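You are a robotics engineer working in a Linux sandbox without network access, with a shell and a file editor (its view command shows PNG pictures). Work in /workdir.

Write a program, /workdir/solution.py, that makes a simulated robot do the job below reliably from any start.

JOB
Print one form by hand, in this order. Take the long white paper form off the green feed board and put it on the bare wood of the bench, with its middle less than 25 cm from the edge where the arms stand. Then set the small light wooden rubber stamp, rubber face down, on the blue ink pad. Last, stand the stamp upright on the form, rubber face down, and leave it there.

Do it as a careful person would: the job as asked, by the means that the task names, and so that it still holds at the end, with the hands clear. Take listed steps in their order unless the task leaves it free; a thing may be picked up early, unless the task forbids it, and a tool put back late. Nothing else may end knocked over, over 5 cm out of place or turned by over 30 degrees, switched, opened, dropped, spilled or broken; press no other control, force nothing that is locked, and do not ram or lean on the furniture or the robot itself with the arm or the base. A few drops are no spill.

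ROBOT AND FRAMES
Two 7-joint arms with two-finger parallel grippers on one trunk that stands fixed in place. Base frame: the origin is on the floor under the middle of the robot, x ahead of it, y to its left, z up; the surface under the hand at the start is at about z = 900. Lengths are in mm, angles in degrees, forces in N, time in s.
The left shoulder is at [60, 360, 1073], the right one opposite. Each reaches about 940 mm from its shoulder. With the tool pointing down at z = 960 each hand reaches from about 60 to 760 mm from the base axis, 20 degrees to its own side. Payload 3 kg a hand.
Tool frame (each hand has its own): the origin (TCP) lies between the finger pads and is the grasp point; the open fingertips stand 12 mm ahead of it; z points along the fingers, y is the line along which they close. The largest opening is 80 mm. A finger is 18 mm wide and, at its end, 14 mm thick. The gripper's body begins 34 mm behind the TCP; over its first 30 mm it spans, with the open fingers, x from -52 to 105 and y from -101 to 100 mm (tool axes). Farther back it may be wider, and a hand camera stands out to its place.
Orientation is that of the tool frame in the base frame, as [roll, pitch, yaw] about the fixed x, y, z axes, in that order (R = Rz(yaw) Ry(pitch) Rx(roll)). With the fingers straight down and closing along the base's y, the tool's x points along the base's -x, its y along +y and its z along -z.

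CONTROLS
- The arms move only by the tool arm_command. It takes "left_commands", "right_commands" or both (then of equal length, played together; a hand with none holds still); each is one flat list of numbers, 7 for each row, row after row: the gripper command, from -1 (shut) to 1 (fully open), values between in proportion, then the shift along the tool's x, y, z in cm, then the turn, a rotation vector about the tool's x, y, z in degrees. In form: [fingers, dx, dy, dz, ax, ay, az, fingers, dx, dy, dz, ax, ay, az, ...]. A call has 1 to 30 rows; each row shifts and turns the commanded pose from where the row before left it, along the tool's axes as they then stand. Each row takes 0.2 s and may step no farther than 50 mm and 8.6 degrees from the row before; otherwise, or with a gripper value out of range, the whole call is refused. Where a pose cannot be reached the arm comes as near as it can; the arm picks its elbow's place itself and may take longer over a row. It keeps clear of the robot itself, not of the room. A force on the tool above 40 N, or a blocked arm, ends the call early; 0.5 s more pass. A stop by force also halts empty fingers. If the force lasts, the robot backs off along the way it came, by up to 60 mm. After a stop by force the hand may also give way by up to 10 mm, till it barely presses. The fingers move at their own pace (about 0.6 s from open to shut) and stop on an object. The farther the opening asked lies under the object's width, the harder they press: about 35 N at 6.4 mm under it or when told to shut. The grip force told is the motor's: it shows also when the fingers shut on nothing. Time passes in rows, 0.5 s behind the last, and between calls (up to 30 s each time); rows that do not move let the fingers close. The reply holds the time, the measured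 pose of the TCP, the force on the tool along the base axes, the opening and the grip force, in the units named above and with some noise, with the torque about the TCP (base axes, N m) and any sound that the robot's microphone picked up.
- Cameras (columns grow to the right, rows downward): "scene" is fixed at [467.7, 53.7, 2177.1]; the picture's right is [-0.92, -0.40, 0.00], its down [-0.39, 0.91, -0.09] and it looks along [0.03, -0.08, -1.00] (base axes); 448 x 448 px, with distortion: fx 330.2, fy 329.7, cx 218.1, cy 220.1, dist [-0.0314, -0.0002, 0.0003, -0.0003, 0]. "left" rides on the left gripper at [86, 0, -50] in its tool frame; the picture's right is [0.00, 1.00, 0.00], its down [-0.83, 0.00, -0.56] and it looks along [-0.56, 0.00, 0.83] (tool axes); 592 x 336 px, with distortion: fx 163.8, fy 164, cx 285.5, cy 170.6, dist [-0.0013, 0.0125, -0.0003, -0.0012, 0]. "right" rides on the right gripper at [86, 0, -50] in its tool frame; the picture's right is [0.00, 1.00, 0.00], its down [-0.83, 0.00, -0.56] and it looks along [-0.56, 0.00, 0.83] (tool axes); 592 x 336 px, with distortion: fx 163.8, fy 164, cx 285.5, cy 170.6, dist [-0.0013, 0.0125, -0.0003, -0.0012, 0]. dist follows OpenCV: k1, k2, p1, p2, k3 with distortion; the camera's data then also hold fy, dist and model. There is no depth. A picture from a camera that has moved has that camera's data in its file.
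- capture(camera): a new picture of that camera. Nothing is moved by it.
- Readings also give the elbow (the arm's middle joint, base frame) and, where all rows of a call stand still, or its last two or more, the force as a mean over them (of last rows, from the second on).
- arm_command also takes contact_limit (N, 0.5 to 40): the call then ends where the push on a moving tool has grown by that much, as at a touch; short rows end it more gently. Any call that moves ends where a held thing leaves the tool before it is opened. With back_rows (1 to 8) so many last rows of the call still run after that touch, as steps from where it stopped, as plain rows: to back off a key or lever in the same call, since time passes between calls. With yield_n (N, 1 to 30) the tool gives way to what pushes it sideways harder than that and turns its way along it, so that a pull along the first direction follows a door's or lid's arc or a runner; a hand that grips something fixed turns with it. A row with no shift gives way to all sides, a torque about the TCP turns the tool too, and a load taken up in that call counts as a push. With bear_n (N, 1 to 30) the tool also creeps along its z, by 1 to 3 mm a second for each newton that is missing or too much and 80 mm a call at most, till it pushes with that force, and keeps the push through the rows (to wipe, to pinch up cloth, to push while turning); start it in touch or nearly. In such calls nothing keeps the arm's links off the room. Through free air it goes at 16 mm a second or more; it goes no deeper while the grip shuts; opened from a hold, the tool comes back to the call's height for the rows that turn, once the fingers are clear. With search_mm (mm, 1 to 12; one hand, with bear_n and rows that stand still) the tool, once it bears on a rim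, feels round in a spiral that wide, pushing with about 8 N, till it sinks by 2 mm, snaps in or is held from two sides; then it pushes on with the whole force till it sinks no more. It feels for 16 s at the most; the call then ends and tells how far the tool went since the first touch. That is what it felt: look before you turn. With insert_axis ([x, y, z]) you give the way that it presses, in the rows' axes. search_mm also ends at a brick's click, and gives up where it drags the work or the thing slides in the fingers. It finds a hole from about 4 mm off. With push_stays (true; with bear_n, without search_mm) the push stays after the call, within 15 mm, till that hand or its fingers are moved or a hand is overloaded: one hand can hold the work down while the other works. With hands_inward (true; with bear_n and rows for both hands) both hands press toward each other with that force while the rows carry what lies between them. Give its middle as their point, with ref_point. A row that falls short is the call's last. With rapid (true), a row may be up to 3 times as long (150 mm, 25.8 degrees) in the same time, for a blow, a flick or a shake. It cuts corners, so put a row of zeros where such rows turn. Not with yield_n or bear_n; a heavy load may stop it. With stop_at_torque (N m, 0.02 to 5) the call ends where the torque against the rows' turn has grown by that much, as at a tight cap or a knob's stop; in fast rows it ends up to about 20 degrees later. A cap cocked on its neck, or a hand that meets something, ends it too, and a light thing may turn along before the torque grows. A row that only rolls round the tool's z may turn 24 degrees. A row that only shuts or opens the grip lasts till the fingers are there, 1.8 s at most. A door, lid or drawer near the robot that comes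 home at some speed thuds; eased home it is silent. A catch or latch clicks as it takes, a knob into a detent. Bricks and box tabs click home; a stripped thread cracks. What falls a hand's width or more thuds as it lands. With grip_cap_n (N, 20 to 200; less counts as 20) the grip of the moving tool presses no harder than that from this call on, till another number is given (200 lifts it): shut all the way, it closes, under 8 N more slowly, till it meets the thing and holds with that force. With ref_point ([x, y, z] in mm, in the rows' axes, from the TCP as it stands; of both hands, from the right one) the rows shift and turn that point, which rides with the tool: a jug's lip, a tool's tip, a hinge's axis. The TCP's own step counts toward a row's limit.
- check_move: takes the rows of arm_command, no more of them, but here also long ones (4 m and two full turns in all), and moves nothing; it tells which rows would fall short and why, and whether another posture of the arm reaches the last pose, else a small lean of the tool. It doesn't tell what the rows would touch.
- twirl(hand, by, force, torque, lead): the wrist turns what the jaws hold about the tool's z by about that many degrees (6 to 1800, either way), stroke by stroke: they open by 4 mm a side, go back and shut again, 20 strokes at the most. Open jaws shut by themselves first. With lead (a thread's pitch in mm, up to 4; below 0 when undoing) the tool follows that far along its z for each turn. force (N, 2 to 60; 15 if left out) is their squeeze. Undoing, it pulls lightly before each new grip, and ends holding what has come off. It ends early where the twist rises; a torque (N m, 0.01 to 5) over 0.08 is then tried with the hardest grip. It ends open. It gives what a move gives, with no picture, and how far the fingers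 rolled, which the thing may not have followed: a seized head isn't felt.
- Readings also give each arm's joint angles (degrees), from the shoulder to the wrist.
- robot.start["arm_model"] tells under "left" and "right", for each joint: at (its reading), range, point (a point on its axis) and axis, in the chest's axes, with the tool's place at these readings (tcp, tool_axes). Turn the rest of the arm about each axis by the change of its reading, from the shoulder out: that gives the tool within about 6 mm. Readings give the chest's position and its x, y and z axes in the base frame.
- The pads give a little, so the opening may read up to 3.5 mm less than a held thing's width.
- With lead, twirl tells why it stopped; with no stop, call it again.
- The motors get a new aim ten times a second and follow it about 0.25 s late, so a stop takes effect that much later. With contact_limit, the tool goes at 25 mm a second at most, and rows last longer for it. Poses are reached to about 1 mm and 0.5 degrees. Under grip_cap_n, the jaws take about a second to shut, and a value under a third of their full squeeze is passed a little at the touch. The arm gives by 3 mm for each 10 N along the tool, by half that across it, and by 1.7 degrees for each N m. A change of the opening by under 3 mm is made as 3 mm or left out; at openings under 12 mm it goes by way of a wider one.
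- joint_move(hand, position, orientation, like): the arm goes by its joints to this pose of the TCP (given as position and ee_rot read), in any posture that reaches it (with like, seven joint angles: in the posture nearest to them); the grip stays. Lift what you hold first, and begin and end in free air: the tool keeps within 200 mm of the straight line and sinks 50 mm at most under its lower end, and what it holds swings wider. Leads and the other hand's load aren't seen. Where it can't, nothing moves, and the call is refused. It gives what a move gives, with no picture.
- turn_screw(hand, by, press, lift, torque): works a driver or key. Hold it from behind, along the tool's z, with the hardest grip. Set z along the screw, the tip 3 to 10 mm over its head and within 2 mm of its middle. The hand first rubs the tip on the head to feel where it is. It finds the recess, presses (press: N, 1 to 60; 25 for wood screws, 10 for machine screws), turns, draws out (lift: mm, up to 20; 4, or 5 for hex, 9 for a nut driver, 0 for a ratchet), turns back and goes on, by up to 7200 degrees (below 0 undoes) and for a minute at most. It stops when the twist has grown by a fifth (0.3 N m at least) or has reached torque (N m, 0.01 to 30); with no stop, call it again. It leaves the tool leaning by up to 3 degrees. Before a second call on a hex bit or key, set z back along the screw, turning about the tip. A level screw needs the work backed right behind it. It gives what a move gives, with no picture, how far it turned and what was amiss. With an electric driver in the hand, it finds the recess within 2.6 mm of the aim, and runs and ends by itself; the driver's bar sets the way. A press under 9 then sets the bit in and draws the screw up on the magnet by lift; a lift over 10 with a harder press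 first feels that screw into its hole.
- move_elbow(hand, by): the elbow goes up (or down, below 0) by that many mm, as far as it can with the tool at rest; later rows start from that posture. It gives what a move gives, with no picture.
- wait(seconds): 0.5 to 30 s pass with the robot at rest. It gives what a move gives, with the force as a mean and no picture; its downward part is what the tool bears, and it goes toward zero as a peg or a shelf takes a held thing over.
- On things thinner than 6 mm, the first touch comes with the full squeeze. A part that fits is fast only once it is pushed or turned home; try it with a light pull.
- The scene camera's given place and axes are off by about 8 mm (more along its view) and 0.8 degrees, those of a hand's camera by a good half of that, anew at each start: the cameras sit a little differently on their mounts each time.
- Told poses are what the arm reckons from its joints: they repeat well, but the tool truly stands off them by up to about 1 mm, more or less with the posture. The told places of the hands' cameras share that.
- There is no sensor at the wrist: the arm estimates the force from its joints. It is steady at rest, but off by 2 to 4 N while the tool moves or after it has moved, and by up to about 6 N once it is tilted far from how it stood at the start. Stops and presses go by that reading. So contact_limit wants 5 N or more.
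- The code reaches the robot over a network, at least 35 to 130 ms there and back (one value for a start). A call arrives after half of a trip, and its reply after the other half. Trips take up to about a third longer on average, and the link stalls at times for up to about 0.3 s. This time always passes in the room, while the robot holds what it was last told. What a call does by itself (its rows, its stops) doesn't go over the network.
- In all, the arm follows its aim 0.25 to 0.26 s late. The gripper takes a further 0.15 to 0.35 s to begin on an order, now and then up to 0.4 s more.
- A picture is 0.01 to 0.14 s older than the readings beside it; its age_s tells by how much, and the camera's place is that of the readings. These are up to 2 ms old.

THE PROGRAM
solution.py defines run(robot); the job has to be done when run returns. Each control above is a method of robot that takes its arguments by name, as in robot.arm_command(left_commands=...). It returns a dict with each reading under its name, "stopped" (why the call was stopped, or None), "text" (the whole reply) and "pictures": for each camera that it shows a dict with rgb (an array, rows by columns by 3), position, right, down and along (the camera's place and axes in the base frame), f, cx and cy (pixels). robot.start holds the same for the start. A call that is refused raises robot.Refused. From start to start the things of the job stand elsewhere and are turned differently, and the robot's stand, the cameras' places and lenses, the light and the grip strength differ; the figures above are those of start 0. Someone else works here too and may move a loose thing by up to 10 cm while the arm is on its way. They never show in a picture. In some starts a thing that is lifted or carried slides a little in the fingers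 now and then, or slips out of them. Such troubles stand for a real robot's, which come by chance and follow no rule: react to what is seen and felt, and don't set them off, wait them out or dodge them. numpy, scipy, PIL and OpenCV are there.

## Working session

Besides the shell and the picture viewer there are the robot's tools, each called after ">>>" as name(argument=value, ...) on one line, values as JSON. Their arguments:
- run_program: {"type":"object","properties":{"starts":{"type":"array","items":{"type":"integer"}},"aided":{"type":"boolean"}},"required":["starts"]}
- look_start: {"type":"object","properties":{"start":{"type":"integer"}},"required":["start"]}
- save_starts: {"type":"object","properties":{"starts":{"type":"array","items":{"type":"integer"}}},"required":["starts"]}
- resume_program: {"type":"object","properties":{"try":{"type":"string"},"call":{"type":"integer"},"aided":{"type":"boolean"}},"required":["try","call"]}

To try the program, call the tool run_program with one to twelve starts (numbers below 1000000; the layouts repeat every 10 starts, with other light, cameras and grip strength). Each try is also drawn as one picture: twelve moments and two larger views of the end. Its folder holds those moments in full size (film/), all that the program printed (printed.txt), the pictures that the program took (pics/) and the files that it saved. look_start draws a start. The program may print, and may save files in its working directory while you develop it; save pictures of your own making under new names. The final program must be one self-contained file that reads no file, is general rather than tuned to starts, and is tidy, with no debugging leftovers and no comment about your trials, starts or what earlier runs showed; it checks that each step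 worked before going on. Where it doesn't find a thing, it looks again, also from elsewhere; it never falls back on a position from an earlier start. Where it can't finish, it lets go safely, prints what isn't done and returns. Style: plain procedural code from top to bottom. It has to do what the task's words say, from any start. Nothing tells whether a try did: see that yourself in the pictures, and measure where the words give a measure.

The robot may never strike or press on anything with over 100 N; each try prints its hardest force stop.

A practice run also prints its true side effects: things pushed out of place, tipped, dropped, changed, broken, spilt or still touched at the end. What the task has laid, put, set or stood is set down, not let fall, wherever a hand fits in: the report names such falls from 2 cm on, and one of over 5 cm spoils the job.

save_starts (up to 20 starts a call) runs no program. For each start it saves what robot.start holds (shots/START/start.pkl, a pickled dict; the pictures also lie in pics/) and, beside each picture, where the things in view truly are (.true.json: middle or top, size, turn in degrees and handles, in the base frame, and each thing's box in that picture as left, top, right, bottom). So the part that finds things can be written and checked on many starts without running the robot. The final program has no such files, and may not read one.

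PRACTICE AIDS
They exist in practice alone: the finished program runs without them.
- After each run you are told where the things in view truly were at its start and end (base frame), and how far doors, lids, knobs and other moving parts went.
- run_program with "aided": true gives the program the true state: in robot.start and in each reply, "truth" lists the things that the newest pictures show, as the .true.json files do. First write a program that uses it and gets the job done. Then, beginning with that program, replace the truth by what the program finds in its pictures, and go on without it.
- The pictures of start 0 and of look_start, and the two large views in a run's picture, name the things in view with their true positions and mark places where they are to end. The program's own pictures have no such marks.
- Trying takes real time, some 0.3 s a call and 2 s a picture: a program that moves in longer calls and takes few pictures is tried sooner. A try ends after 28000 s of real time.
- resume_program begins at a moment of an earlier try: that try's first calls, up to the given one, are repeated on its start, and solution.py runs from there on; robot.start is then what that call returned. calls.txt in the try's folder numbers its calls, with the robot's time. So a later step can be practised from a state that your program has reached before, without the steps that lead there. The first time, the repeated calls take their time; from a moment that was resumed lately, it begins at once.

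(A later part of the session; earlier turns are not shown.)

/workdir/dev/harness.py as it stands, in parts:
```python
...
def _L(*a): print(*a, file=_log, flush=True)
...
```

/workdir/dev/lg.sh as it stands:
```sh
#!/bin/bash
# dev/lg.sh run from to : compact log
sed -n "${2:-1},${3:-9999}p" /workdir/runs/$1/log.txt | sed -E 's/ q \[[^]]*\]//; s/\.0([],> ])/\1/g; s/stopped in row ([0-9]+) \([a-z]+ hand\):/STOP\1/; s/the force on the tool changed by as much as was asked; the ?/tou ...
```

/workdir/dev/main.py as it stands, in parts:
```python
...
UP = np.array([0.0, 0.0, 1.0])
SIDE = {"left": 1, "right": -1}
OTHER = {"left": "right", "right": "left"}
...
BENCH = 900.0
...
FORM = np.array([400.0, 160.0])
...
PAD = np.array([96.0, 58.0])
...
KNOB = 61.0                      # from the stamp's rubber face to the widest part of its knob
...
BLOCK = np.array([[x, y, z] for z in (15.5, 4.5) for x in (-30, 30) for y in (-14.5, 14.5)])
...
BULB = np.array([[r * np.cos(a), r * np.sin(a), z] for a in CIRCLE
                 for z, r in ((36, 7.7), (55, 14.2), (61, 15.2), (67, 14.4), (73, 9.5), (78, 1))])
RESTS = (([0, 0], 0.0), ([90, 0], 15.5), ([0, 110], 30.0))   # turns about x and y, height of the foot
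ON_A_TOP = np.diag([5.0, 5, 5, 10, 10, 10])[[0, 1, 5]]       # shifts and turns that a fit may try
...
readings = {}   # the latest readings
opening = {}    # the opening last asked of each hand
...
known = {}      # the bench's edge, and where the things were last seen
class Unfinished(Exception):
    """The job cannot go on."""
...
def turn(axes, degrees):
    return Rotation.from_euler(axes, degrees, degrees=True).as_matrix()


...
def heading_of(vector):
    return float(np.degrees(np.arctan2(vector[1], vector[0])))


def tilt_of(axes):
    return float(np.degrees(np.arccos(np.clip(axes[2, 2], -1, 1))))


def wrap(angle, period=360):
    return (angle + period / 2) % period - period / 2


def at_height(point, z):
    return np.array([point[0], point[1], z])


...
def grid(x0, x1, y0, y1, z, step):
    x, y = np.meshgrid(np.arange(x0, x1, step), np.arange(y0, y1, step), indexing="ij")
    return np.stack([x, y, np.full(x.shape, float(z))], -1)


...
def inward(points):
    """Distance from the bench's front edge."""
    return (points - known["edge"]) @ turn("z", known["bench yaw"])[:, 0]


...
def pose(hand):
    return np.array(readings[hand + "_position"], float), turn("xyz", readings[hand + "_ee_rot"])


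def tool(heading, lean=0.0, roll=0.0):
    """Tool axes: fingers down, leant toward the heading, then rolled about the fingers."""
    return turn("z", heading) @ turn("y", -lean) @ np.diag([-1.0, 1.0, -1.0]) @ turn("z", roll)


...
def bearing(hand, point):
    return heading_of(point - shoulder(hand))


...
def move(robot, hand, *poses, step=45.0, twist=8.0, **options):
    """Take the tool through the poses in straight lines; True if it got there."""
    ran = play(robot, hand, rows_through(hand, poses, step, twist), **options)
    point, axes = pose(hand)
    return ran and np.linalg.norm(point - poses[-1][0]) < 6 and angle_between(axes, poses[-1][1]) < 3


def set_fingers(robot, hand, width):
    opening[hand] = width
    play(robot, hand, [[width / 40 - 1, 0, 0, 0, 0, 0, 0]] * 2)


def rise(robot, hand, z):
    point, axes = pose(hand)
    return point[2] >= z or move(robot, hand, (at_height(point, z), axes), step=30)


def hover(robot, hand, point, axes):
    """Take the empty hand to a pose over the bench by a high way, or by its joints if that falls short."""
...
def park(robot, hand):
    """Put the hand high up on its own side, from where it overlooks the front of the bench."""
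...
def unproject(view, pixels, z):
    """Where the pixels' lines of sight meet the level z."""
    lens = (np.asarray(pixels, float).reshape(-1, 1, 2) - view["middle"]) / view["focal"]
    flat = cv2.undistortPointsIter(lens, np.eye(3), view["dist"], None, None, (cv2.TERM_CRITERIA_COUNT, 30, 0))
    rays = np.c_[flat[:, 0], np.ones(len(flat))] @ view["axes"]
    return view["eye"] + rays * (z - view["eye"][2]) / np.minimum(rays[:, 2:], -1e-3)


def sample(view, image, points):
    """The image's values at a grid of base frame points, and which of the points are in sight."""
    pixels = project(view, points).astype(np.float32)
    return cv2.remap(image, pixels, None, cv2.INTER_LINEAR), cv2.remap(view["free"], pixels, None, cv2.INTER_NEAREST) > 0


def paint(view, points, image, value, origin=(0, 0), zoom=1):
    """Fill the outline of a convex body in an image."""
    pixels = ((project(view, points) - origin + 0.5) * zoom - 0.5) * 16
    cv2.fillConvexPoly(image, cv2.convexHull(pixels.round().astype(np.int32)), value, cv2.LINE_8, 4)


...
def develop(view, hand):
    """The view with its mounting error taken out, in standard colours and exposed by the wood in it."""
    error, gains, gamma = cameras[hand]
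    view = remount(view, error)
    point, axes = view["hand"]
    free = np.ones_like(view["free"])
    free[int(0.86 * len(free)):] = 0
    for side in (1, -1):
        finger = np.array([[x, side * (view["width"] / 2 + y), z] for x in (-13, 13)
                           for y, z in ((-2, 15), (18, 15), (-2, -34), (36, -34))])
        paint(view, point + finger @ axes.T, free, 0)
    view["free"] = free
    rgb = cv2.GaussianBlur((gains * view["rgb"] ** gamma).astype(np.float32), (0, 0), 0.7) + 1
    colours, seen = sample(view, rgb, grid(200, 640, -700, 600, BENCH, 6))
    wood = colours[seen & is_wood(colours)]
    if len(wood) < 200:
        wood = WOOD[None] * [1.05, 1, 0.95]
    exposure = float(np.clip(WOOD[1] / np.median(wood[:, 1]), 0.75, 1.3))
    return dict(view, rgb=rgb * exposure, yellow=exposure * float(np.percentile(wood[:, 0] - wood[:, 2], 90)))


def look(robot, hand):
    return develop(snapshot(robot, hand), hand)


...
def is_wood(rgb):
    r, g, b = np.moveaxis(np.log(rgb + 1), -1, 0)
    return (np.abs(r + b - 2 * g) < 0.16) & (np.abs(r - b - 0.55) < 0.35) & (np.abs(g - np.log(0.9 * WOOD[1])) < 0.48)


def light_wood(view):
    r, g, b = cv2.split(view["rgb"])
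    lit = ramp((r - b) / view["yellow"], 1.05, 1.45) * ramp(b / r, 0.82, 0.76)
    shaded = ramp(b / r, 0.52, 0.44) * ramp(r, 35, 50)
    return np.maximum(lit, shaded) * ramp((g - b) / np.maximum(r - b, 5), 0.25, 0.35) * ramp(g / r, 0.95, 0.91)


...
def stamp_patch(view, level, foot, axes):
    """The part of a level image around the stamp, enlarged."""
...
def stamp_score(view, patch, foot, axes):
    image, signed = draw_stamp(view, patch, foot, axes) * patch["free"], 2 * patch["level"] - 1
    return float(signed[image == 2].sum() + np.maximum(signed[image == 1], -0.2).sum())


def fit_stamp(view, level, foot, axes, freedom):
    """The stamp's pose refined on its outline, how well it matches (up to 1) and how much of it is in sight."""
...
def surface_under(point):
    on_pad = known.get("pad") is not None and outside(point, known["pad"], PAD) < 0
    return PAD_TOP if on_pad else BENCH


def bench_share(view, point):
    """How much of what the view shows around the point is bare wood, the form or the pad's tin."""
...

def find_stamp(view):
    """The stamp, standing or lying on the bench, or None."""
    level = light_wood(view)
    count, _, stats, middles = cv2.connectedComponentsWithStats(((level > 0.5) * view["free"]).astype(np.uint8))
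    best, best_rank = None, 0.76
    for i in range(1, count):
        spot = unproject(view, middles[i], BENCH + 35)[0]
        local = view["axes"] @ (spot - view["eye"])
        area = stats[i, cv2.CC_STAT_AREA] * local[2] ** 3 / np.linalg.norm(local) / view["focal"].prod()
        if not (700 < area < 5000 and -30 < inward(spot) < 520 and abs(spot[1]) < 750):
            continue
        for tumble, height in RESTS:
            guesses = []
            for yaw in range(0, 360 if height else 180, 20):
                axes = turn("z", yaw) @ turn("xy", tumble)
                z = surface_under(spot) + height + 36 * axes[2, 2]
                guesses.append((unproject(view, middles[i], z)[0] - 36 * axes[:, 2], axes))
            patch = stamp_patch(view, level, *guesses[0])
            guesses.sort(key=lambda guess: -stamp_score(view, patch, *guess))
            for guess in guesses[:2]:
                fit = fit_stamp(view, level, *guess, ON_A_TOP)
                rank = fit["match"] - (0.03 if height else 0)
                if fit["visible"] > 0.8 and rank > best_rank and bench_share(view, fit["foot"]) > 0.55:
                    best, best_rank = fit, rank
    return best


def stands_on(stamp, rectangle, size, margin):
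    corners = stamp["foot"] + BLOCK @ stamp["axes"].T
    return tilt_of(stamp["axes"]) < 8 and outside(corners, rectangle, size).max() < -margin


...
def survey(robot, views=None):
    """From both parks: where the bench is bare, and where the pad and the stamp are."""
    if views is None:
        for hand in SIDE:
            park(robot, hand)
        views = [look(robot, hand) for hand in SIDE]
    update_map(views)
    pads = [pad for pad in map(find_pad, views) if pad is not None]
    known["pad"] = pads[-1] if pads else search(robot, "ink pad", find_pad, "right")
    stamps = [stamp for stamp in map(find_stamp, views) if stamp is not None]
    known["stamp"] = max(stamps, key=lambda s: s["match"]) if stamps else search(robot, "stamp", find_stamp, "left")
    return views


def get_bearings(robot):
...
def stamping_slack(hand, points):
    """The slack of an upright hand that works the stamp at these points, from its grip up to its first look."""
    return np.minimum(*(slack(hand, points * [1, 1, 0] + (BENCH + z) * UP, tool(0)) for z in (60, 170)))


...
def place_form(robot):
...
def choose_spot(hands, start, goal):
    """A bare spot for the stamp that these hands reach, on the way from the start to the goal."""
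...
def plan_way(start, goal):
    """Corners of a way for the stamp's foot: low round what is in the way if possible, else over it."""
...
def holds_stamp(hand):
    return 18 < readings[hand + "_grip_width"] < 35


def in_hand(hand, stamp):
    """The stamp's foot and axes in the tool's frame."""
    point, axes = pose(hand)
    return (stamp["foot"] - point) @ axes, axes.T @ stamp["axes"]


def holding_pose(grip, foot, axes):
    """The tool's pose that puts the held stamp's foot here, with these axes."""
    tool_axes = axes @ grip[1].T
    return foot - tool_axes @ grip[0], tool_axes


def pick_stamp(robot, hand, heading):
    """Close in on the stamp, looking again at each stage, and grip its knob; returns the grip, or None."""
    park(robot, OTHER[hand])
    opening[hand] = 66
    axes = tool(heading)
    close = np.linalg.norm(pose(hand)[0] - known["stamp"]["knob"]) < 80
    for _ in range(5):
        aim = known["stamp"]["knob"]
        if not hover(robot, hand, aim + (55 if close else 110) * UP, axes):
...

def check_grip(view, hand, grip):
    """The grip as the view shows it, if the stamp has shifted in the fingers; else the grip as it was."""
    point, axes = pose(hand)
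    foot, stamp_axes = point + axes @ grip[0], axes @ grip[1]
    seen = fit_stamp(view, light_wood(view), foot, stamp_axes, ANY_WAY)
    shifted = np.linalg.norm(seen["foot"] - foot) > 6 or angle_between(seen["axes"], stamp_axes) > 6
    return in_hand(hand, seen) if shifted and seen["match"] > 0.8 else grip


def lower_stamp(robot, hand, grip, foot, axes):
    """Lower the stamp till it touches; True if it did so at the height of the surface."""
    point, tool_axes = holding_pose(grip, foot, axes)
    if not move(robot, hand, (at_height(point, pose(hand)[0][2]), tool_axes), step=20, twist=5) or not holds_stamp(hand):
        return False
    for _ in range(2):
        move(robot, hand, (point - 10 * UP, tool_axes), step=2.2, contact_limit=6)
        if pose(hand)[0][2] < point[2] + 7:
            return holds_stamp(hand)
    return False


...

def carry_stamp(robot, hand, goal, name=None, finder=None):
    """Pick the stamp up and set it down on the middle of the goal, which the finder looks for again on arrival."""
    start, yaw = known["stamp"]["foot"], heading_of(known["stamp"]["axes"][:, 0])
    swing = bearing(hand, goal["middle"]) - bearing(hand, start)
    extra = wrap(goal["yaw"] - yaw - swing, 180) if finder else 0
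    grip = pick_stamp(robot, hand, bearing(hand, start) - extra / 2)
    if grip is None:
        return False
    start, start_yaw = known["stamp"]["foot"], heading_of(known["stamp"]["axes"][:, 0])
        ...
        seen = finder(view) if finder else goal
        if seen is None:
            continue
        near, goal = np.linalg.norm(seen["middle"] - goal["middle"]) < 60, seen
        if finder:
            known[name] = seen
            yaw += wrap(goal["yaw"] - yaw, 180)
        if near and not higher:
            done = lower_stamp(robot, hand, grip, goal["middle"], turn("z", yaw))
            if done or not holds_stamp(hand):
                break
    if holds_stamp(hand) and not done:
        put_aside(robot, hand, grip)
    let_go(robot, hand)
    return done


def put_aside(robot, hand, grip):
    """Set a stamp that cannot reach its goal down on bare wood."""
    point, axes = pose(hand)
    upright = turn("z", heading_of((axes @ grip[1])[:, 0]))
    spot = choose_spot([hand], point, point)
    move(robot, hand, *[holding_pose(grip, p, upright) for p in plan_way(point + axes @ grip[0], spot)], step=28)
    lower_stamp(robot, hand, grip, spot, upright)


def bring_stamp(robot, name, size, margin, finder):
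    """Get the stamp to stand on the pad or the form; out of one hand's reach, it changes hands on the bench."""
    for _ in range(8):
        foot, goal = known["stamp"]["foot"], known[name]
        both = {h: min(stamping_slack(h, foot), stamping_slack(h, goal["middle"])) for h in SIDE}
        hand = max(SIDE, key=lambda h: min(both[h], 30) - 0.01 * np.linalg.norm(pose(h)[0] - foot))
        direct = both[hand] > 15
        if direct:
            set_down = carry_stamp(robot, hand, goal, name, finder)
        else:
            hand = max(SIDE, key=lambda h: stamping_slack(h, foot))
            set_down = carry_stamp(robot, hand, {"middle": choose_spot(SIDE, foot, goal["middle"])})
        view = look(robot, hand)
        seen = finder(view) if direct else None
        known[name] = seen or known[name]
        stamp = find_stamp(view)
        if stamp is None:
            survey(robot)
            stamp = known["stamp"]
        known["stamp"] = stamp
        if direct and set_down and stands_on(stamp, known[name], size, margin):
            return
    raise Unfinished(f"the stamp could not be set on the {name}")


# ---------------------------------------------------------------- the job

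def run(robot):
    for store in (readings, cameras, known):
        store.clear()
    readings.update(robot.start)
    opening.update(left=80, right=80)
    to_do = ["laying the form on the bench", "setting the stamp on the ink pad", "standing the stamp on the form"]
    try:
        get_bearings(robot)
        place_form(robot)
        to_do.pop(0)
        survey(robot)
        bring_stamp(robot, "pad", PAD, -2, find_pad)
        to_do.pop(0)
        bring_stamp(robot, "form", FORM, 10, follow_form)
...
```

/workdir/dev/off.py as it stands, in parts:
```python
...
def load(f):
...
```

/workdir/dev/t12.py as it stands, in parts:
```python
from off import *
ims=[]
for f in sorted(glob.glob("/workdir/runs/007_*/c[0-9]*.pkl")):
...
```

View /workdir/dev/m.png

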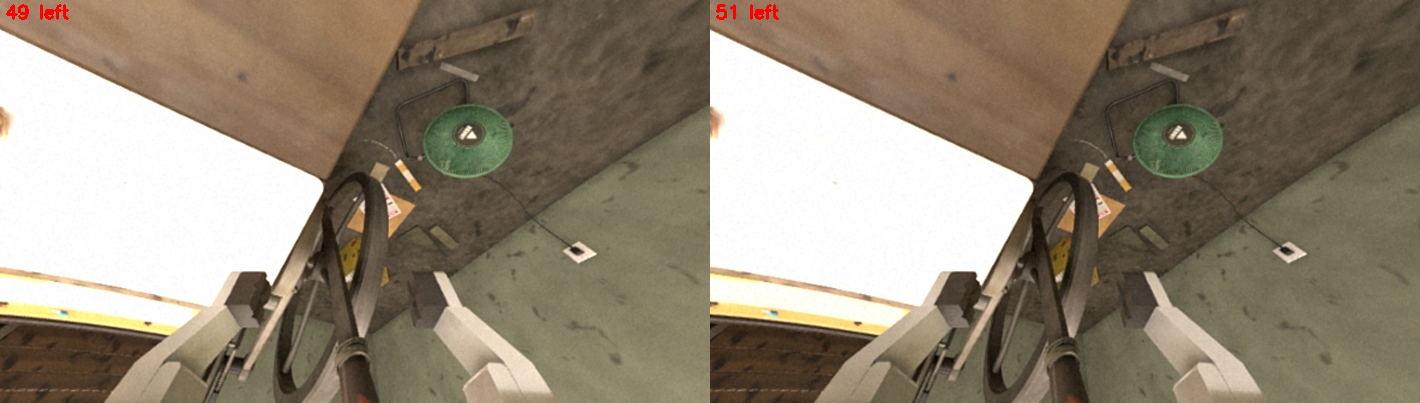

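```bash
cd /workdir
cat > dev/t13.py <<'E'
from off import *
import collections
out=collections.defaultdict(list)
for f in sorted(glob.glob("/workdir/runs/007_*/c[0-9]*.pkl")):
    d=pickle.load(open(f,'rb'))
    if 'edge' not in d['known']: continue
    v,d=load(f); T=d['truth']
    if 'rubber stamp' not in T: continue
    c=np.array(T['rubber stamp']['centre'])
    pts=M.grid(200,640,-700,600,900,6)
    col,seen=M.sample(v,v['rgb'],pts); w=seen&M.is_wood(col)
    free=v['free'].copy(); M.paint(v,c+np.array([[x,y,z] for x in(-38,38) for y in(-38,38) for z in(-42,42)]),free,0)
    _,s2=M.sample(dict(v,free=free),v['rgb'],pts)
    y=col[...,0]-col[...,2]
    if (w&s2).sum()<200: continue
    ref=np.percentile(y[w&s2],90)
    sight=pts-v['eye']; steep=np.hypot(sight[...,0],sight[...,1])<-2.5*sight[...,2]
    P,A=v['hand']; free=v['free'].copy()
    M.paint(v,P+np.array([[x,y,z] for x in(-35,35) for y in(-35,35) for z in(-25,65)])@A.T,free,0)
    _,s3=M.sample(dict(v,free=free),v['rgb'],pts)
    z=P[2]; k='low' if z<995 else 'mid' if z<1100 else 'high'
    out[k].append([v['yellow']/ref,np.percentile(y[w&s3],90)/ref,ref/np.median(y[w&s2]),ref,(w&s3).sum()])
for k,a in out.items():
    print(k,len(a)); print(np.percentile(np.array(a),[0,5,50,95,100],axis=0).round(2).T)
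E
python dev/t13.py
cat > dev/t14.py <<'E'
from off import *
from multiprocessing import Pool
def cands(view):
    level=M.light_wood(view); res=[]
    count,_,stats,middles=cv2.connectedComponentsWithStats(((level>0.5)*view["free"]).astype(np.uint8))
    for i in range(1,count):
        spot=M.unproject(view,middles[i],935)[0]; local=view["axes"]@(spot-view["eye"])
        area=stats[i,4]*local[2]**3/np.linalg.norm(local)/view["focal"].prod()
        if not(700<area<5000 and -30<M.inward(spot)<520 and abs(spot[1])<750): continue
        row=[]
        for tumble,height in M.RESTS:
            gs=[]
            for yaw in range(0,360 if height else 180,20):
                axes=M.turn("z",yaw)@M.turn("xy",tumble); z=M.surface_under(spot)+height+36*axes[2,2]
                gs.append((M.unproject(view,middles[i],z)[0]-36*axes[:,2],axes))
            patch=M.stamp_patch(view,level,*gs[0]); gs.sort(key=lambda g:-M.stamp_score(view,patch,*g))
            fits=[M.fit_stamp(view,level,*g,M.ON_A_TOP) for g in gs[:2]]
            row.append(max(x['match']*(x['visible']>0.8) for x in fits))
        res.append((spot,row,M.bench_share(view,spot)))
    return res
def job(f):
    cv2.setNumThreads(1)
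    v,d=load(f); t=np.array(d['truth']['rubber stamp']['centre']); o=[]
    for spot,row,sh in cands(v):
        true=np.linalg.norm((spot-t)[:2])<50
        if max(row)>0.7 or true: o.append((true,f[-12:-4],d['hand'],spot[:2].round(),np.round(row,2),round(sh,2)))
    return o
fs=[]
for f in sorted(glob.glob("/workdir/runs/007_*/c[0-9]*.pkl")):
    d=pickle.load(open(f,'rb'))
    if 'edge' in d['known'] and d['readings'][d['hand']+'_position'][2]>1150 and 'rubber stamp' in d['truth'] and int(f[-7:-4])<50: fs.append(f)
with Pool(4) as p: R_=sum(p.map(job,fs),[])
tr=[r for r in R_ if r[0]]; print(len(fs),len(tr)); print(np.percentile([list(r[4])+[r[5]] for r in tr],[0,5,50,100],axis=0).round(2))
for r in R_:
    if not r[0]: print(*r[1:])
E
nproc; OMP_NUM_THREADS=1 python dev/t14.py
```

```text
high 66
[[9.90000e-01 1.00000e+00 1.00000e+00 1.01000e+00 1.01000e+00]
 [1.00000e+00 1.00000e+00 1.01000e+00 1.02000e+00 1.02000e+00]
 [1.11000e+00 1.13000e+00 1.14000e+00 1.18000e+00 1.22000e+00]
 [3.89600e+01 4.12600e+01 4.79400e+01 5.98300e+01 6.62100e+01]
 [1.62300e+03 3.59900e+03 7.01800e+03 8.80825e+03 1.03310e+04]]
mid 90
[[9.9000e-01 9.9000e-01 1.0000e+00 1.0100e+00 1.0300e+00]
 [9.4000e-01 9.6000e-01 1.0000e+00 1.0100e+00 1.0200e+00]
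 [1.0900e+00 1.1000e+00 1.1400e+00 1.2100e+00 1.2200e+00]
 [3.9040e+01 4.1080e+01 4.7800e+01 6.1420e+01 6.5710e+01]
 [8.9400e+02 1.0817e+03 2.0200e+03 4.0098e+03 5.3350e+03]]
low 60
[[1.0000e+00 1.0000e+00 1.0300e+00 1.5800e+00 1.8300e+00]
 [9.8000e-01 9.9000e-01 1.0000e+00 1.0000e+00 1.0100e+00]
 [1.0800e+00 1.1100e+00 1.1500e+00 1.2200e+00 1.2700e+00]
 [4.1570e+01 4.3950e+01 4.8710e+01 6.0840e+01 6.8550e+01]
 [6.4100e+02 8.0965e+02 1.5165e+03 2.7127e+03 3.0590e+03]]
2
54 48
[[0.   0.   0.   0.61]
 [0.   0.   0.   0.77]
 [0.86 0.7  0.73 0.89]
 [0.95 0.85 0.83 1.  ]]
100/c031 right [669. 243.] [0.46 0.78 0.71] 0.25
100/c038 left [664. 213.] [0.   0.81 0.86] 0.31
100/c041 left [606. 629.] [0.   0.89 0.  ] 0.41
100/c041 left [594. 722.] [0.61 0.79 0.73] 0.47
111/c021 right [728. 137.] [0.57 0.7  0.73] 0.25
111/c030 left [659. 624.] [0.46 0.74 0.78] 0.36
111/c030 left [702. 548.] [0.51 0.69 0.74] 0.44
111/c040 left [659. 623.] [0.46 0.75 0.8 ] 0.34
111/c040 left [696. 547.] [0.48 0.69 0.75] 0.35
111/c042 right [724. 142.] [0.47 0.78 0.83] 0.2
122/c021 right [670. 196.] [0.58 0.75 0.77] 0.25
122/c030 left [655. 605.] [0.83 0.81 0.83] 0.38
122/c040 left [654. 604.] [0.8  0.81 0.84] 0.29
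122/c042 right [661. 197.] [0.47 0.78 0.83] 0.19
133/c034 right [719. 230.] [0.42 0.75 0.82] 0.29
133/c044 left [628. 706.] [0.   0.75 0.73] 0.2
144/c021 right [719. 307.] [0.48 0.78 0.84] 0.19
144/c034 right [717. 307.] [0.4  0.76 0.81] 0.19
144/c044 left [620. 636.] [0.   0.79 0.9 ] 0.53
144/c044 left [638. 725.] [0.   0.   0.91] 0.2
144/c046 right [713. 306.] [0.39 0.74 0.82] 0.17
155/c021 right [718. 201.] [0.5  0.74 0.66] 0.27
155/c045 right [711. 203.] [0.43 0.73 0.69] 0.26
166/c042 right [660. 146.] [0.48 0.77 0.68] 0.21
177/c021 right [745. 151.] [0.55 0.73 0.75] 0.21
177/c030 left [716. 556.] [0.66 0.73 0.77] 0.51
177/c040 left [717. 557.] [0.58 0.69 0.75] 0.51
177/c042 right [736. 158.] [0.52 0.   0.79] 0.38
188/c030 left [599. 648.] [0.48 0.7  0.71] 0.46
188/c042 right [641. 149.] [0.5  0.76 0.67] 0.25
199/c021 right [714. 361.] [0.38 0.79 0.86] 0.15
199/c034 right [708. 363.] [0.37 0.8  0.83] 0.15
199/c044 left [497. 683.] [0.37 0.69 0.7 ] 0.92
199/c044 left [650. 681.] [0.   0.69 0.74] 0.58
199/c046 right [707. 364.] [0.44 0.81 0.84] 0.15
```

```bash
cd /workdir && cat > dev/ev.py <<'E'
import sys,glob,pickle,re,numpy as np
# python dev/ev.py 007 : events per start
for run in sorted(glob.glob(f"/workdir/runs/{sys.argv[1]}_start*")):
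    log=open(run+'/log.txt').read().split('\n'); ev=[]; last={}; held=False
    for l in log:
        m=re.match(r'(\d+) (arm_c|joint) (\w+) t \S+ \[.*?\] w (\S+) q \[.*?\] ?(.*)',l)
        if m:
            n=m[1]
            if m[2]=='joint': ev.append(f"{n}:joint")
            if 'left the tool' in m[5]: ev.append(f"{n}:SLIP")
            elif m[5].strip() and 'changed by as much' not in m[5]: ev.append(f"{n}:{m[5][:60]}")
            if float(m[4])<33: held=True
        m=re.match(r'(\d+) capture',l)
        if m:
            n=m[1]
            for name,p,rest in re.findall(r'<(.{5}) \[(.*?)\] ?(.*?)>',l):
                p=np.array(eval(p)); name=name.strip()
                if name in last and not held and np.linalg.norm(p-last[name])>(25 if name=='form' else 6): ev.append(f"{n}:{name} moved {(p-last[name]).round().tolist()}")
                if name=='p pad' and name in last and held and np.linalg.norm(p-last[name])>6: ev.append(f"{n}:pad moved {(p-last[name]).round().tolist()}")
                if name=='stamp' and float(rest.split()[-1])>8: ev.append(f"{n}:tilt{rest.split()[-1]}")
                last[name]=p
            held=False
        m=re.match(r'\s+(pick_stamp|carry_stamp|pinch_form|lower_stamp|stands_on|form_in_place|follow_form|find_form_on_\w+|find_board|hover) (None|False)',l)
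        if m: ev.append(f"{n}:{m[1]}-{m[2][0]}")
    print(run.split('start')[-1],f"({n})",' '.join(ev)[:int(sys.argv[2]) if len(sys.argv)>2 else 300])
E
python dev/ev.py 007 200; python dev/ev.py 006 150
```

```text
100 (102) 
111 (101) 
122 (101) 
133 (105) 
144 (144) 49:pick_stamp-N 49:carry_stamp-F 59:pick_stamp-N 59:carry_stamp-F 69:pick_stamp-N 69:carry_stamp-F 79:pick_stamp-N 79:carry_stamp-F 89:pick_stamp-N 89:carry_stamp-F 99:pick_stamp-N 99:carry_stamp-F
155 (118) 57:SLIP 59:carry_stamp-F 72:pick_stamp-N 72:carry_stamp-F 81:pick_stamp-N 81:carry_stamp-F
166 (117) 52:pick_stamp-N 52:carry_stamp-F 61:pick_stamp-N 61:carry_stamp-F 70:pick_stamp-N 70:carry_stamp-F 79:pick_stamp-N 79:carry_stamp-F 88:pick_stamp-N 88:carry_stamp-F 97:pick_stamp-N 97:carry_stamp-F 10
177 (117) 92:SLIP 94:carry_stamp-F
188 (101) 
199 (84) 
3 (227) 98:find_form_on_bench-N 102:find_form_on_bench-N 106:find_form_on_bench-N 114:find_form_on_bench-N 120:carry_stamp-F 122:find_form_on_bench-N 136:pick
4 (85) 
9 (338) 77:find_form_on_bench-N 81:find_form_on_bench-N 85:find_form_on_bench-N 93:find_form_on_bench-N 98:carry_stamp-F 100:find_form_on_bench-N 111:find_for
```

```bash
cd /workdir && cp dev/main.py dev/main_v1.py && python - <<'E'
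s=open('dev/main.py').read()
def rep(a,b):
    global s
    assert s.count(a)==1,(s.count(a),a)
    s=s.replace(a,b)
rep('''    return dict(view, rgb=rgb * exposure, yellow=exposure * float(np.percentile(wood[:, 0] - wood[:, 2], 90)))''',
'''    usual, strong = np.percentile(wood[:, 0] - wood[:, 2], [40, 90])
    return dict(view, rgb=rgb * exposure, yellow=exposure * float(min(strong, 1.27 * usual)))''')
a=s.index('def find_stamp(view):'); b=s.index('def stands_on')
s=s[:a]+'''def find_stamp(view):
    """The stamp, or None: standing anywhere on the bench, or lying not far from where it was last."""
    level = light_wood(view)
    count, _, stats, middles = cv2.connectedComponentsWithStats(((level > 0.5) * view["free"]).astype(np.uint8))
    fits = []
    for i in range(1, count):
        spot = unproject(view, middles[i], BENCH + 35)[0]
        local = view["axes"] @ (spot - view["eye"])
        area = stats[i, cv2.CC_STAT_AREA] * local[2] ** 3 / np.linalg.norm(local) / view["focal"].prod()
        if not (700 < area < 5000 and -30 < inward(spot) < 520 and abs(spot[1]) < 750):
            continue
        strayed = np.linalg.norm((spot - known["stamp"]["foot"])[:2]) if "stamp" in known else 500
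        for tumble, height in RESTS if strayed < 220 else RESTS[:1]:
            guesses = []
            for yaw in range(0, 360 if height else 180, 20):
                axes = turn("z", yaw) @ turn("xy", tumble)
                z = surface_under(spot) + height + 36 * axes[2, 2]
                guesses.append((unproject(view, middles[i], z)[0] - 36 * axes[:, 2], axes))
            patch = stamp_patch(view, level, *guesses[0])
            guesses.sort(key=lambda guess: -stamp_score(view, patch, *guess))
            for guess in guesses[:2]:
                fit = fit_stamp(view, level, *guess, ON_A_TOP)
                share = bench_share(view, fit["foot"])
                if fit["visible"] > 0.8 and fit["match"] > 0.76 and share > 0.5:
                    rank = fit["match"] + 0.4 * min(share, 0.7) - min(strayed, 500) / 2500 - (0.03 if height else 0)
                    fits.append(dict(fit, rank=rank))
    return max(fits, key=lambda fit: fit["rank"], default=None)


'''+s[b:]
rep('''max(stamps, key=lambda s: s["match"])''','''max(stamps, key=lambda s: s["rank"])''')
a=s.index('def pick_stamp('); b=s.index('def check_grip')
s=s[:a]+'''def close_in(robot, hand, heading):
    """Come down over the stamp, looking again at each stage; True once it stays where it was seen."""
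    park(robot, OTHER[hand])
    opening[hand] = 66
    close = np.linalg.norm(pose(hand)[0] - known["stamp"]["knob"]) < 80
    for _ in range(5):
        aim = known["stamp"]["knob"]
        if not hover(robot, hand, aim + (55 if close else 110) * UP, tool(heading)):
            return False
        stamp = find_stamp(look(robot, hand))
        if stamp is None and not close:
            return False
        settled = close and stamp is not None and np.linalg.norm(stamp["knob"] - aim) < 8
        known["stamp"], close = stamp or known["stamp"], stamp is not None
        if settled:
            return True
    return False


def pick_stamp(robot, hand, heading, lean=0):
    """Grip the stamp's knob; returns the grip, or None if the stamp is not, or does not rest, as expected."""
    expected = known["stamp"]["axes"][:, 2]
    if not close_in(robot, hand, heading) or known["stamp"]["axes"][:, 2] @ expected < 0.95:
        return None
    stamp, axes = known["stamp"], tool(heading, lean)
    point = at_height(stamp["knob"], max(stamp["knob"][2] - 3, surface_under(stamp["knob"]) + 20))
    before = (point - 45 * axes[:, 2], axes)
    if (not lean or move(robot, hand, before)) and move(robot, hand, before, (point, axes), step=8, contact_limit=8):
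        view = look(robot, hand)
        check = fit_stamp(view, light_wood(view), stamp["foot"], stamp["axes"], ON_A_TOP)
        if check["match"] > 0.5 and np.linalg.norm(check["knob"] - stamp["knob"]) < 7:
            set_fingers(robot, hand, 0)
            if holds_stamp(hand):
                grip = in_hand(hand, stamp)
                return grip[0] - [0, (grip[0] + KNOB * grip[1][:, 2])[1], 0], grip[1]
            set_fingers(robot, hand, 66)
    move(robot, hand, before, (point + 60 * UP, tool(heading)), step=20)
    return None


'''+s[b:]
a=s.index('def lower_stamp('); b=s.index('def carry_stamp')
s=s[:a]+'''def lower_stamp(robot, hand, point, axes):
    """Lower the stamp till it touches; True if it did so with the tool at this pose."""
    if not move(robot, hand, (at_height(point, pose(hand)[0][2]), axes), step=20, twist=5) or not holds_stamp(hand):
        return False
    for _ in range(2):
        move(robot, hand, (point - 10 * UP, axes), step=2.2, contact_limit=6)
        if pose(hand)[0][2] < point[2] + 7:
            return holds_stamp(hand)
    return False


def let_go(robot, hand):
    """Open and rise; the stamp is then to be looked for under the hand."""
    set_fingers(robot, hand, 66)
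    point, axes = pose(hand)
    known["stamp"] = dict(known["stamp"], foot=at_height(point, BENCH))
    move(robot, hand, (point + 58 * UP, axes), step=20)


'''+s[b:]
rep('''done = lower_stamp(robot, hand, grip, goal["middle"], turn("z", yaw))''','''done = lower_stamp(robot, hand, *holding_pose(grip, goal["middle"], turn("z", yaw)))''')
rep('''    lower_stamp(robot, hand, grip, spot, upright)
''','''    lower_stamp(robot, hand, *holding_pose(grip, spot, upright))


def resting_pose(grip, spot, axes, lift=0):
    """The tool's pose over the spot in which the held stamp's lowest part is at this height over the bench."""
    corners = (grip[0] + np.vstack([BLOCK - 4.5 * UP, BULB]) @ grip[1].T) @ axes.T
    return at_height(spot, BENCH + lift - corners[:, 2].min()), axes


def right_stamp(robot, hand):
    """One step in standing a toppled stamp up: lay it crosswise on a clear spot, or tip it up from there."""
    home = np.array([440.0, 230.0 * SIDE[hand], BENCH])
    knob, spot = known["stamp"]["knob"], choose_spot([hand], home, home)
    off = wrap(heading_of(known["stamp"]["axes"][:, 2]) - bearing(hand, knob))
    if np.linalg.norm((knob - spot)[:2]) < 50 and 50 < abs(off) < 95:
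        heading = bearing(hand, knob) + off
        grip = pick_stamp(robot, hand, heading, -40)
        spot, stages = knob, [(knob, tool(heading, lean), 15) for lean in (-40, -20, 0, 20, 42)]
    else:
        first = bearing(hand, knob) + wrap(off, 180)
        heading = bearing(hand, spot) + wrap(off, 180) + np.copysign(75, off) - off
        grip = pick_stamp(robot, hand, first)
        stages = [(p, tool(h), p[2] - BENCH) for p, h in zip(plan_way(knob, spot), np.linspace(first, heading, 3))]
    if grip is not None:
        move(robot, hand, *[resting_pose(grip, *stage) for stage in stages], step=20, twist=5)
        lower_stamp(robot, hand, *resting_pose(grip, pose(hand)[0], pose(hand)[1]))
        let_go(robot, hand)
        move(robot, hand, (pose(hand)[0] + 20 * UP, tool(heading)))
''')
rep('''        spot, stages = knob, [(knob''','''        stages = [(knob''')
rep('''*resting_pose(grip, pose(hand)[0], pose(hand)[1]))''','''*resting_pose(grip, *pose(hand)))''')
a=s.index('def bring_stamp(')
s=s[:a]+'''def bring_stamp(robot, name, size, margin, finder):
    """Get the stamp to stand on the pad or the form; out of one hand's reach, it changes hands on the bench."""
    for _ in range(12):
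        foot, goal = known["stamp"]["foot"], known[name]
        both = {h: min(stamping_slack(h, foot), stamping_slack(h, goal["middle"])) for h in SIDE}
        hand = max(SIDE, key=lambda h: min(both[h], 30) - 0.01 * np.linalg.norm(pose(h)[0] - foot))
        nearest = max(SIDE, key=lambda h: min(stamping_slack(h, foot), 60) + 0.01 * SIDE[h] * foot[1])
        arrived = False
        if tilt_of(known["stamp"]["axes"]) > 45:
            hand = nearest
            right_stamp(robot, hand)
        elif both[hand] > 15:
            arrived = carry_stamp(robot, hand, goal, name, finder)
        else:
            hand = nearest
            carry_stamp(robot, hand, {"middle": choose_spot(SIDE, foot, goal["middle"])})
        view = look(robot, hand)
        if arrived:
            known[name] = finder(view) or known[name]
        stamp = find_stamp(view)
        if stamp is None:
            survey(robot)
        else:
            known["stamp"] = stamp
        if arrived and stands_on(known["stamp"], known[name], size, margin):
            return
    raise Unfinished(f"the stamp could not be set on the {name}")


# ---------------------------------------------------------------- the job

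def withdraw(robot, hand):
    """Put down what the hand may still hold, and take the hand clear."""
    try:
        if opening[hand] == 0 and readings[hand + "_grip_width"] > 0.5:
            point, axes = pose(hand)
            move(robot, hand, (at_height(point, BENCH + 40), axes), step=3, contact_limit=6)
            set_fingers(robot, hand, 66)
        rise(robot, hand, BENCH + 210)
        park(robot, hand)
    except (Unfinished, robot.Refused) as trouble:
        print(f"The {hand} arm is not parked: {trouble}.")


def run(robot):
    for store in (readings, cameras, known):
        store.clear()
    readings.update(robot.start)
    opening.update(left=80, right=80)
    to_do = ["laying the form on the bench", "setting the stamp on the ink pad", "standing the stamp on the form"]
    try:
        get_bearings(robot)
        place_form(robot)
        to_do.pop(0)
        survey(robot)
        bring_stamp(robot, "pad", PAD, -2, find_pad)
        to_do.pop(0)
        bring_stamp(robot, "form", FORM, 10, follow_form)
        print("The form lies on the bench with the inked stamp standing on it.")
    except (Unfinished, robot.Refused) as trouble:
        print(f"Stopped: {trouble}. Not done: {', '.join(to_do)}.")
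    for hand in sorted(SIDE, key=lambda h: pose(h)[0][2]):
        withdraw(robot, hand)
'''
open('dev/main.py','w').write(s)
E
cat > dev/test_topple.py <<'E'

_MORE=["right_stamp","close_in"]
def _test(robot):
    readings.update(robot.start); opening.update(left=80,right=80)
    get_bearings(robot); place_form(robot); survey(robot)
    rng=np.random.default_rng(int(known["stamp"]["foot"][1]))
    st=known["stamp"]; hand="left"; b=bearing(hand,st["foot"]); yaw=heading_of(st["axes"][:,0])
    long_way = rng.random()<0.3
    h=b+wrap(yaw+(0 if long_way else 90)-b,180)
    grip=pick_stamp(robot,hand,h)
    spot=choose_spot([hand],st["foot"],st["foot"]*[1,1,1]-[60,0,0])
    h2=bearing(hand,spot)+rng.uniform(-80,80)
    move(robot,hand,resting_pose(grip,st["foot"],tool(h),20),resting_pose(grip,spot,tool(h2),20),resting_pose(grip,spot,tool(h2,-58 if long_way else rng.choice([-42,36])),12),step=20)
    lower_stamp(robot,hand,*resting_pose(grip,*pose(hand))); let_go(robot,hand)
    move(robot,hand,(pose(hand)[0]+20*UP,tool(h2)))
    _L("TOPPLED",long_way)
    s=find_stamp(look(robot,hand))
    if s is None: survey(robot)
    else: known["stamp"]=s
    try:
        bring_stamp(robot, "pad", PAD, -2, find_pad); bring_stamp(robot, "form", FORM, 10, follow_form); print("done")
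    except Unfinished as t: print(t)
    for hand in SIDE: withdraw(robot,hand)
E
cat dev/main.py dev/test_topple.py dev/harness.py > solution.py; python -c "import solution" && rm -f log.txt; OMP_NUM_THREADS=1 python dev/t12.py | awk '{print $4}' | sort -n | head -8 | xargs
```

```text
0.74 0.76 0.78 0.80 0.80 0.82 0.83 0.83
```

>>> run_program(starts=[200,213,226,237], aided=true)

```text
start 200: the program ran to its end; ended at 237 s after 163 calls; force stops 0; side effects: none; picture: runs/008_start200/film.png
truly, at the start (base frame, mm): overtime form middle [867.0, -87.0, 985.0], its own corners [[873.0, 126.0, 964.0], [715.0, -240.0, 986.0], [862.0, -302.0, 987.0], [1018.0, 66.0, 986.0]], 100% lying open; front bench strip top [347.0, -44.0, 900.0], turned -85.0 degrees; rubber stamp middle [513.0, 415.0, 939.0], turned -110.0 degrees; stamp pad top [373.0, -588.0, 914.0], turned 5.0 degrees; rag middle [662.0, 116.0, 919.0], its own corners [[674.0, 125.0, 900.0], [758.0, 84.0, 920.0], [719.0, 129.0, 958.0], [549.0, 152.0, 900.0]], 26% lying open; rag middle [688.0, 230.0, 913.0], its own corners [[690.0, 247.0, 901.0], [689.0, 148.0, 900.0], [675.0, 258.0, 922.0], [706.0, 341.0, 900.0]], 26% lying open; rag middle [596.0, -21.0, 918.0], its own corners [[600.0, -19.0, 900.0], [635.0, 33.0, 914.0], [601.0, 26.0, 918.0], [493.0, -39.0, 903.0]], 20% lying open; numbering head middle [743.0, 26.0, 912.0], turned -97.0 degrees; plastic spacer middle [763.0, 81.0, 903.0], turned -51.0 degrees; packing board middle [736.0, -61.0, 902.0], its own corners [[686.0, -19.0, 900.0], [687.0, -104.0, 900.0], [787.0, -103.0, 900.0], [786.0, -18.0, 900.0]], 100% lying open; tape roll middle [831.0, 84.0, 909.0], turned -85.0 degrees; small spanner middle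 [811.0, 31.0, 905.0], turned -75.0 degrees; lead spacer middle [811.0, 31.0, 902.0], turned -35.0 degrees
truly, at the end (base frame, mm): overtime form middle [346.0, 36.0, 900.0], its own corners [[249.0, 228.0, 900.0], [285.0, -170.0, 900.0], [444.0, -156.0, 900.0], [408.0, 243.0, 900.0]], 100% lying open; front bench strip top [347.0, -44.0, 900.0], turned -85.0 degrees; rubber stamp middle [345.0, 37.0, 939.0], turned -80.0 degrees; stamp pad top [373.0, -588.0, 914.0], turned 5.0 degrees; ink pad middle [370.0, -552.0, 908.0], turned 5.0 degrees
truly, parts that move: feed board turns from 0 (shut) to 35 (open) degrees: -0 at the start, -0 to -0 on the way, -0 at the end; numbering head plunger slides from 0 (shut) to 2 (open) mm: -0 at the start, -0 to -0 on the way, -0 at the end
done

start 213: the program ran to its end; ended at 299 s after 220 calls; force stops 0; side effects: none; picture: runs/008_start213/film.png
truly, at the start (base frame, mm): overtime form middle [895.0, -103.0, 985.0], its own corners [[915.0, 110.0, 964.0], [734.0, -246.0, 986.0], [877.0, -317.0, 987.0], [1055.0, 41.0, 986.0]], 100% lying open; front bench strip top [379.0, -28.0, 900.0], turned -88.0 degrees; rubber stamp middle [613.0, 293.0, 939.0], turned 93.0 degrees; stamp pad top [450.0, -531.0, 914.0], turned 2.0 degrees; rag middle [703.0, 113.0, 919.0], its own corners [[716.0, 121.0, 900.0], [797.0, 75.0, 920.0], [761.0, 123.0, 958.0], [593.0, 156.0, 900.0]], 26% lying open; rag middle [629.0, -20.0, 918.0], its own corners [[633.0, -18.0, 900.0], [671.0, 32.0, 914.0], [637.0, 26.0, 918.0], [525.0, -32.0, 903.0]], 20% lying open; ink pad middle [449.0, -495.0, 908.0], turned 2.0 degrees; rag middle [736.0, 225.0, 913.0], its own corners [[740.0, 242.0, 901.0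], [732.0, 143.0, 900.0], [725.0, 254.0, 922.0], [761.0, 335.0, 900.0]], 26% lying open
truly, at the end (base frame, mm): overtime form middle [380.0, 32.0, 900.0], its own corners [[289.0, 227.0, 900.0], [312.0, -172.0, 900.0], [472.0, -163.0, 900.0], [448.0, 237.0, 900.0]], 100% lying open; front bench strip top [379.0, -28.0, 900.0], turned -88.0 degrees; rubber stamp middle [379.0, 33.0, 939.0], turned 97.0 degrees; stamp pad top [451.0, -539.0, 914.0], turned 6.0 degrees
truly, parts that move: feed board turns from 0 (shut) to 35 (open) degrees: -0 at the start, -0 to -0 on the way, -0 at the end; numbering head plunger slides from 0 (shut) to 2 (open) mm: -0 at the start, -0 to -0 on the way, -0 at the end; press switch turns from 0 (shut) to 90 (open) degrees: 0 at the start, 0 to 0 on the way, 0 at the end
done

start 226: the program ran to its end; ended at 273 s after 254 calls; force stops 0; side effects: office stamp tipped; rubber stamp was let fall 2 cm into its place; picture: runs/008_start226/film.png
truly, at the start (base frame, mm): overtime form middle [829.0, -195.0, 985.0], its own corners [[852.0, 17.0, 964.0], [665.0, -335.0, 986.0], [807.0, -409.0, 987.0], [992.0, -55.0, 986.0]], 100% lying open; front bench strip top [314.0, -110.0, 900.0], turned -89.0 degrees; rubber stamp middle [515.0, 161.0, 939.0], turned 118.0 degrees; stamp pad top [419.0, -529.0, 914.0], turned 139.0 degrees; ink pad middle [395.0, -556.0, 908.0], turned 139.0 degrees; rag middle [641.0, 24.0, 919.0], its own corners [[654.0, 32.0, 900.0], [734.0, -16.0, 920.0], [699.0, 33.0, 958.0], [531.0, 69.0, 900.0]], 26% lying open; rag middle [564.0, -107.0, 918.0], its own corners [[568.0, -105.0, 900.0], [608.0, -57.0, 914.0], [573.0, -61.0, 918.0], [460.0, -117.0, 903.0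]], 20% lying open; rag middle [676.0, 135.0, 913.0], its own corners [[680.0, 153.0, 901.0], [671.0, 54.0, 900.0], [665.0, 164.0, 922.0], [703.0, 245.0, 900.0]], 26% lying open; packing board middle [701.0, -158.0, 902.0], its own corners [[654.0, -112.0, 900.0], [648.0, -197.0, 900.0], [747.0, -205.0, 900.0], [754.0, -120.0, 900.0]], 100% lying open; feed board middle [854.0, -322.0, 975.0], turned to -0.0 degrees (shut 0.0, open 35.0); numbering head middle [715.0, -72.0, 912.0], turned -101.0 degrees; numbering head plunger middle [728.0, -75.0, 920.0], slid to -0.0 (shut 0.0, open 2.0)
truly, at the end (base frame, mm): overtime form middle [324.0, 100.0, 900.0], its own corners [[242.0, 300.0, 900.0], [245.0, -100.0, 900.0], [405.0, -99.0, 900.0], [402.0, 301.0, 900.0]], 100% lying open; front bench strip top [314.0, -110.0, 900.0], turned -89.0 degrees; rubber stamp middle [470.0, 362.0, 922.0], turned -43.0 degrees; stamp pad top [419.0, -529.0, 914.0], turned 139.0 degrees; ink pad middle [395.0, -556.0, 908.0], turned 139.0 degrees
truly, parts that move: feed board turns from 0 (shut) to 35 (open) degrees: -0 at the start, -0 to -0 on the way, -0 at the end; numbering head plunger slides from 0 (shut) to 2 (open) mm: -0 at the start, -0 to -0 on the way, -0 at the end
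the stamp could not be set on the pad

start 237: the program ran to its end; ended at 268 s after 266 calls; force stops 0; side effects: office stamp tipped; picture: runs/008_start237/film.png
truly, at the start (base frame, mm): overtime form middle [873.0, -202.0, 985.0], its own corners [[917.0, 7.0, 964.0], [697.0, -326.0, 986.0], [831.0, -413.0, 987.0], [1049.0, -78.0, 986.0]], 100% lying open; front bench strip top [369.0, -68.0, 900.0], turned -95.0 degrees; rubber stamp middle [618.0, 345.0, 939.0], turned -40.0 degrees; stamp pad top [469.0, -336.0, 914.0], turned 14.0 degrees; ink pad middle [460.0, -301.0, 908.0], turned 14.0 degrees; rag middle [753.0, 142.0, 913.0], its own corners [[758.0, 159.0, 901.0], [740.0, 61.0, 900.0], [745.0, 172.0, 922.0], [790.0, 248.0, 900.0]], 26% lying open; rag middle [707.0, 35.0, 919.0], its own corners [[721.0, 41.0, 900.0], [796.0, -14.0, 920.0], [766.0, 37.0, 958.0], [603.0, 89.0, 900.0]], 26% lying open; rag middle [618.0, -89.0, 918.0], its own corners [[622.0, -88.0, 900.0], [667.0, -43.0, 914.0], [631.0, -44.0, 918.0], [514.0, -89.0, 903.0]], 20% lying open; plastic spacer middle [800.0, -18.0, 903.0], turned -61.0 degrees; numbering head middle [772.0, -68.0, 912.0], turned -107.0 degrees; brass plug middle [807.0, -64.0, 903.0], turned -75.0 degrees; tape roll middle [868.0, -27.0, 909.0], turned -95.0 degrees
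truly, at the end (base frame, mm): overtime form middle [389.0, 102.0, 900.0], its own corners [[326.0, 308.0, 900.0], [293.0, -91.0, 900.0], [452.0, -104.0, 900.0], [485.0, 294.0, 900.0]], 100% lying open; front bench strip top [369.0, -68.0, 900.0], turned -95.0 degrees; rubber stamp middle [448.0, 181.0, 916.0], turned -108.0 degrees; stamp pad top [469.0, -336.0, 914.0], turned 14.0 degrees; ink pad middle [460.0, -301.0, 908.0], turned 14.0 degrees
truly, parts that move: feed board turns from 0 (shut) to 35 (open) degrees: -0 at the start, -0 to -0 on the way, -0 at the end; numbering head plunger slides from 0 (shut) to 2 (open) mm: -0 at the start, -0 to -0 on the way, -0 at the end
the stamp could not be set on the pad
```

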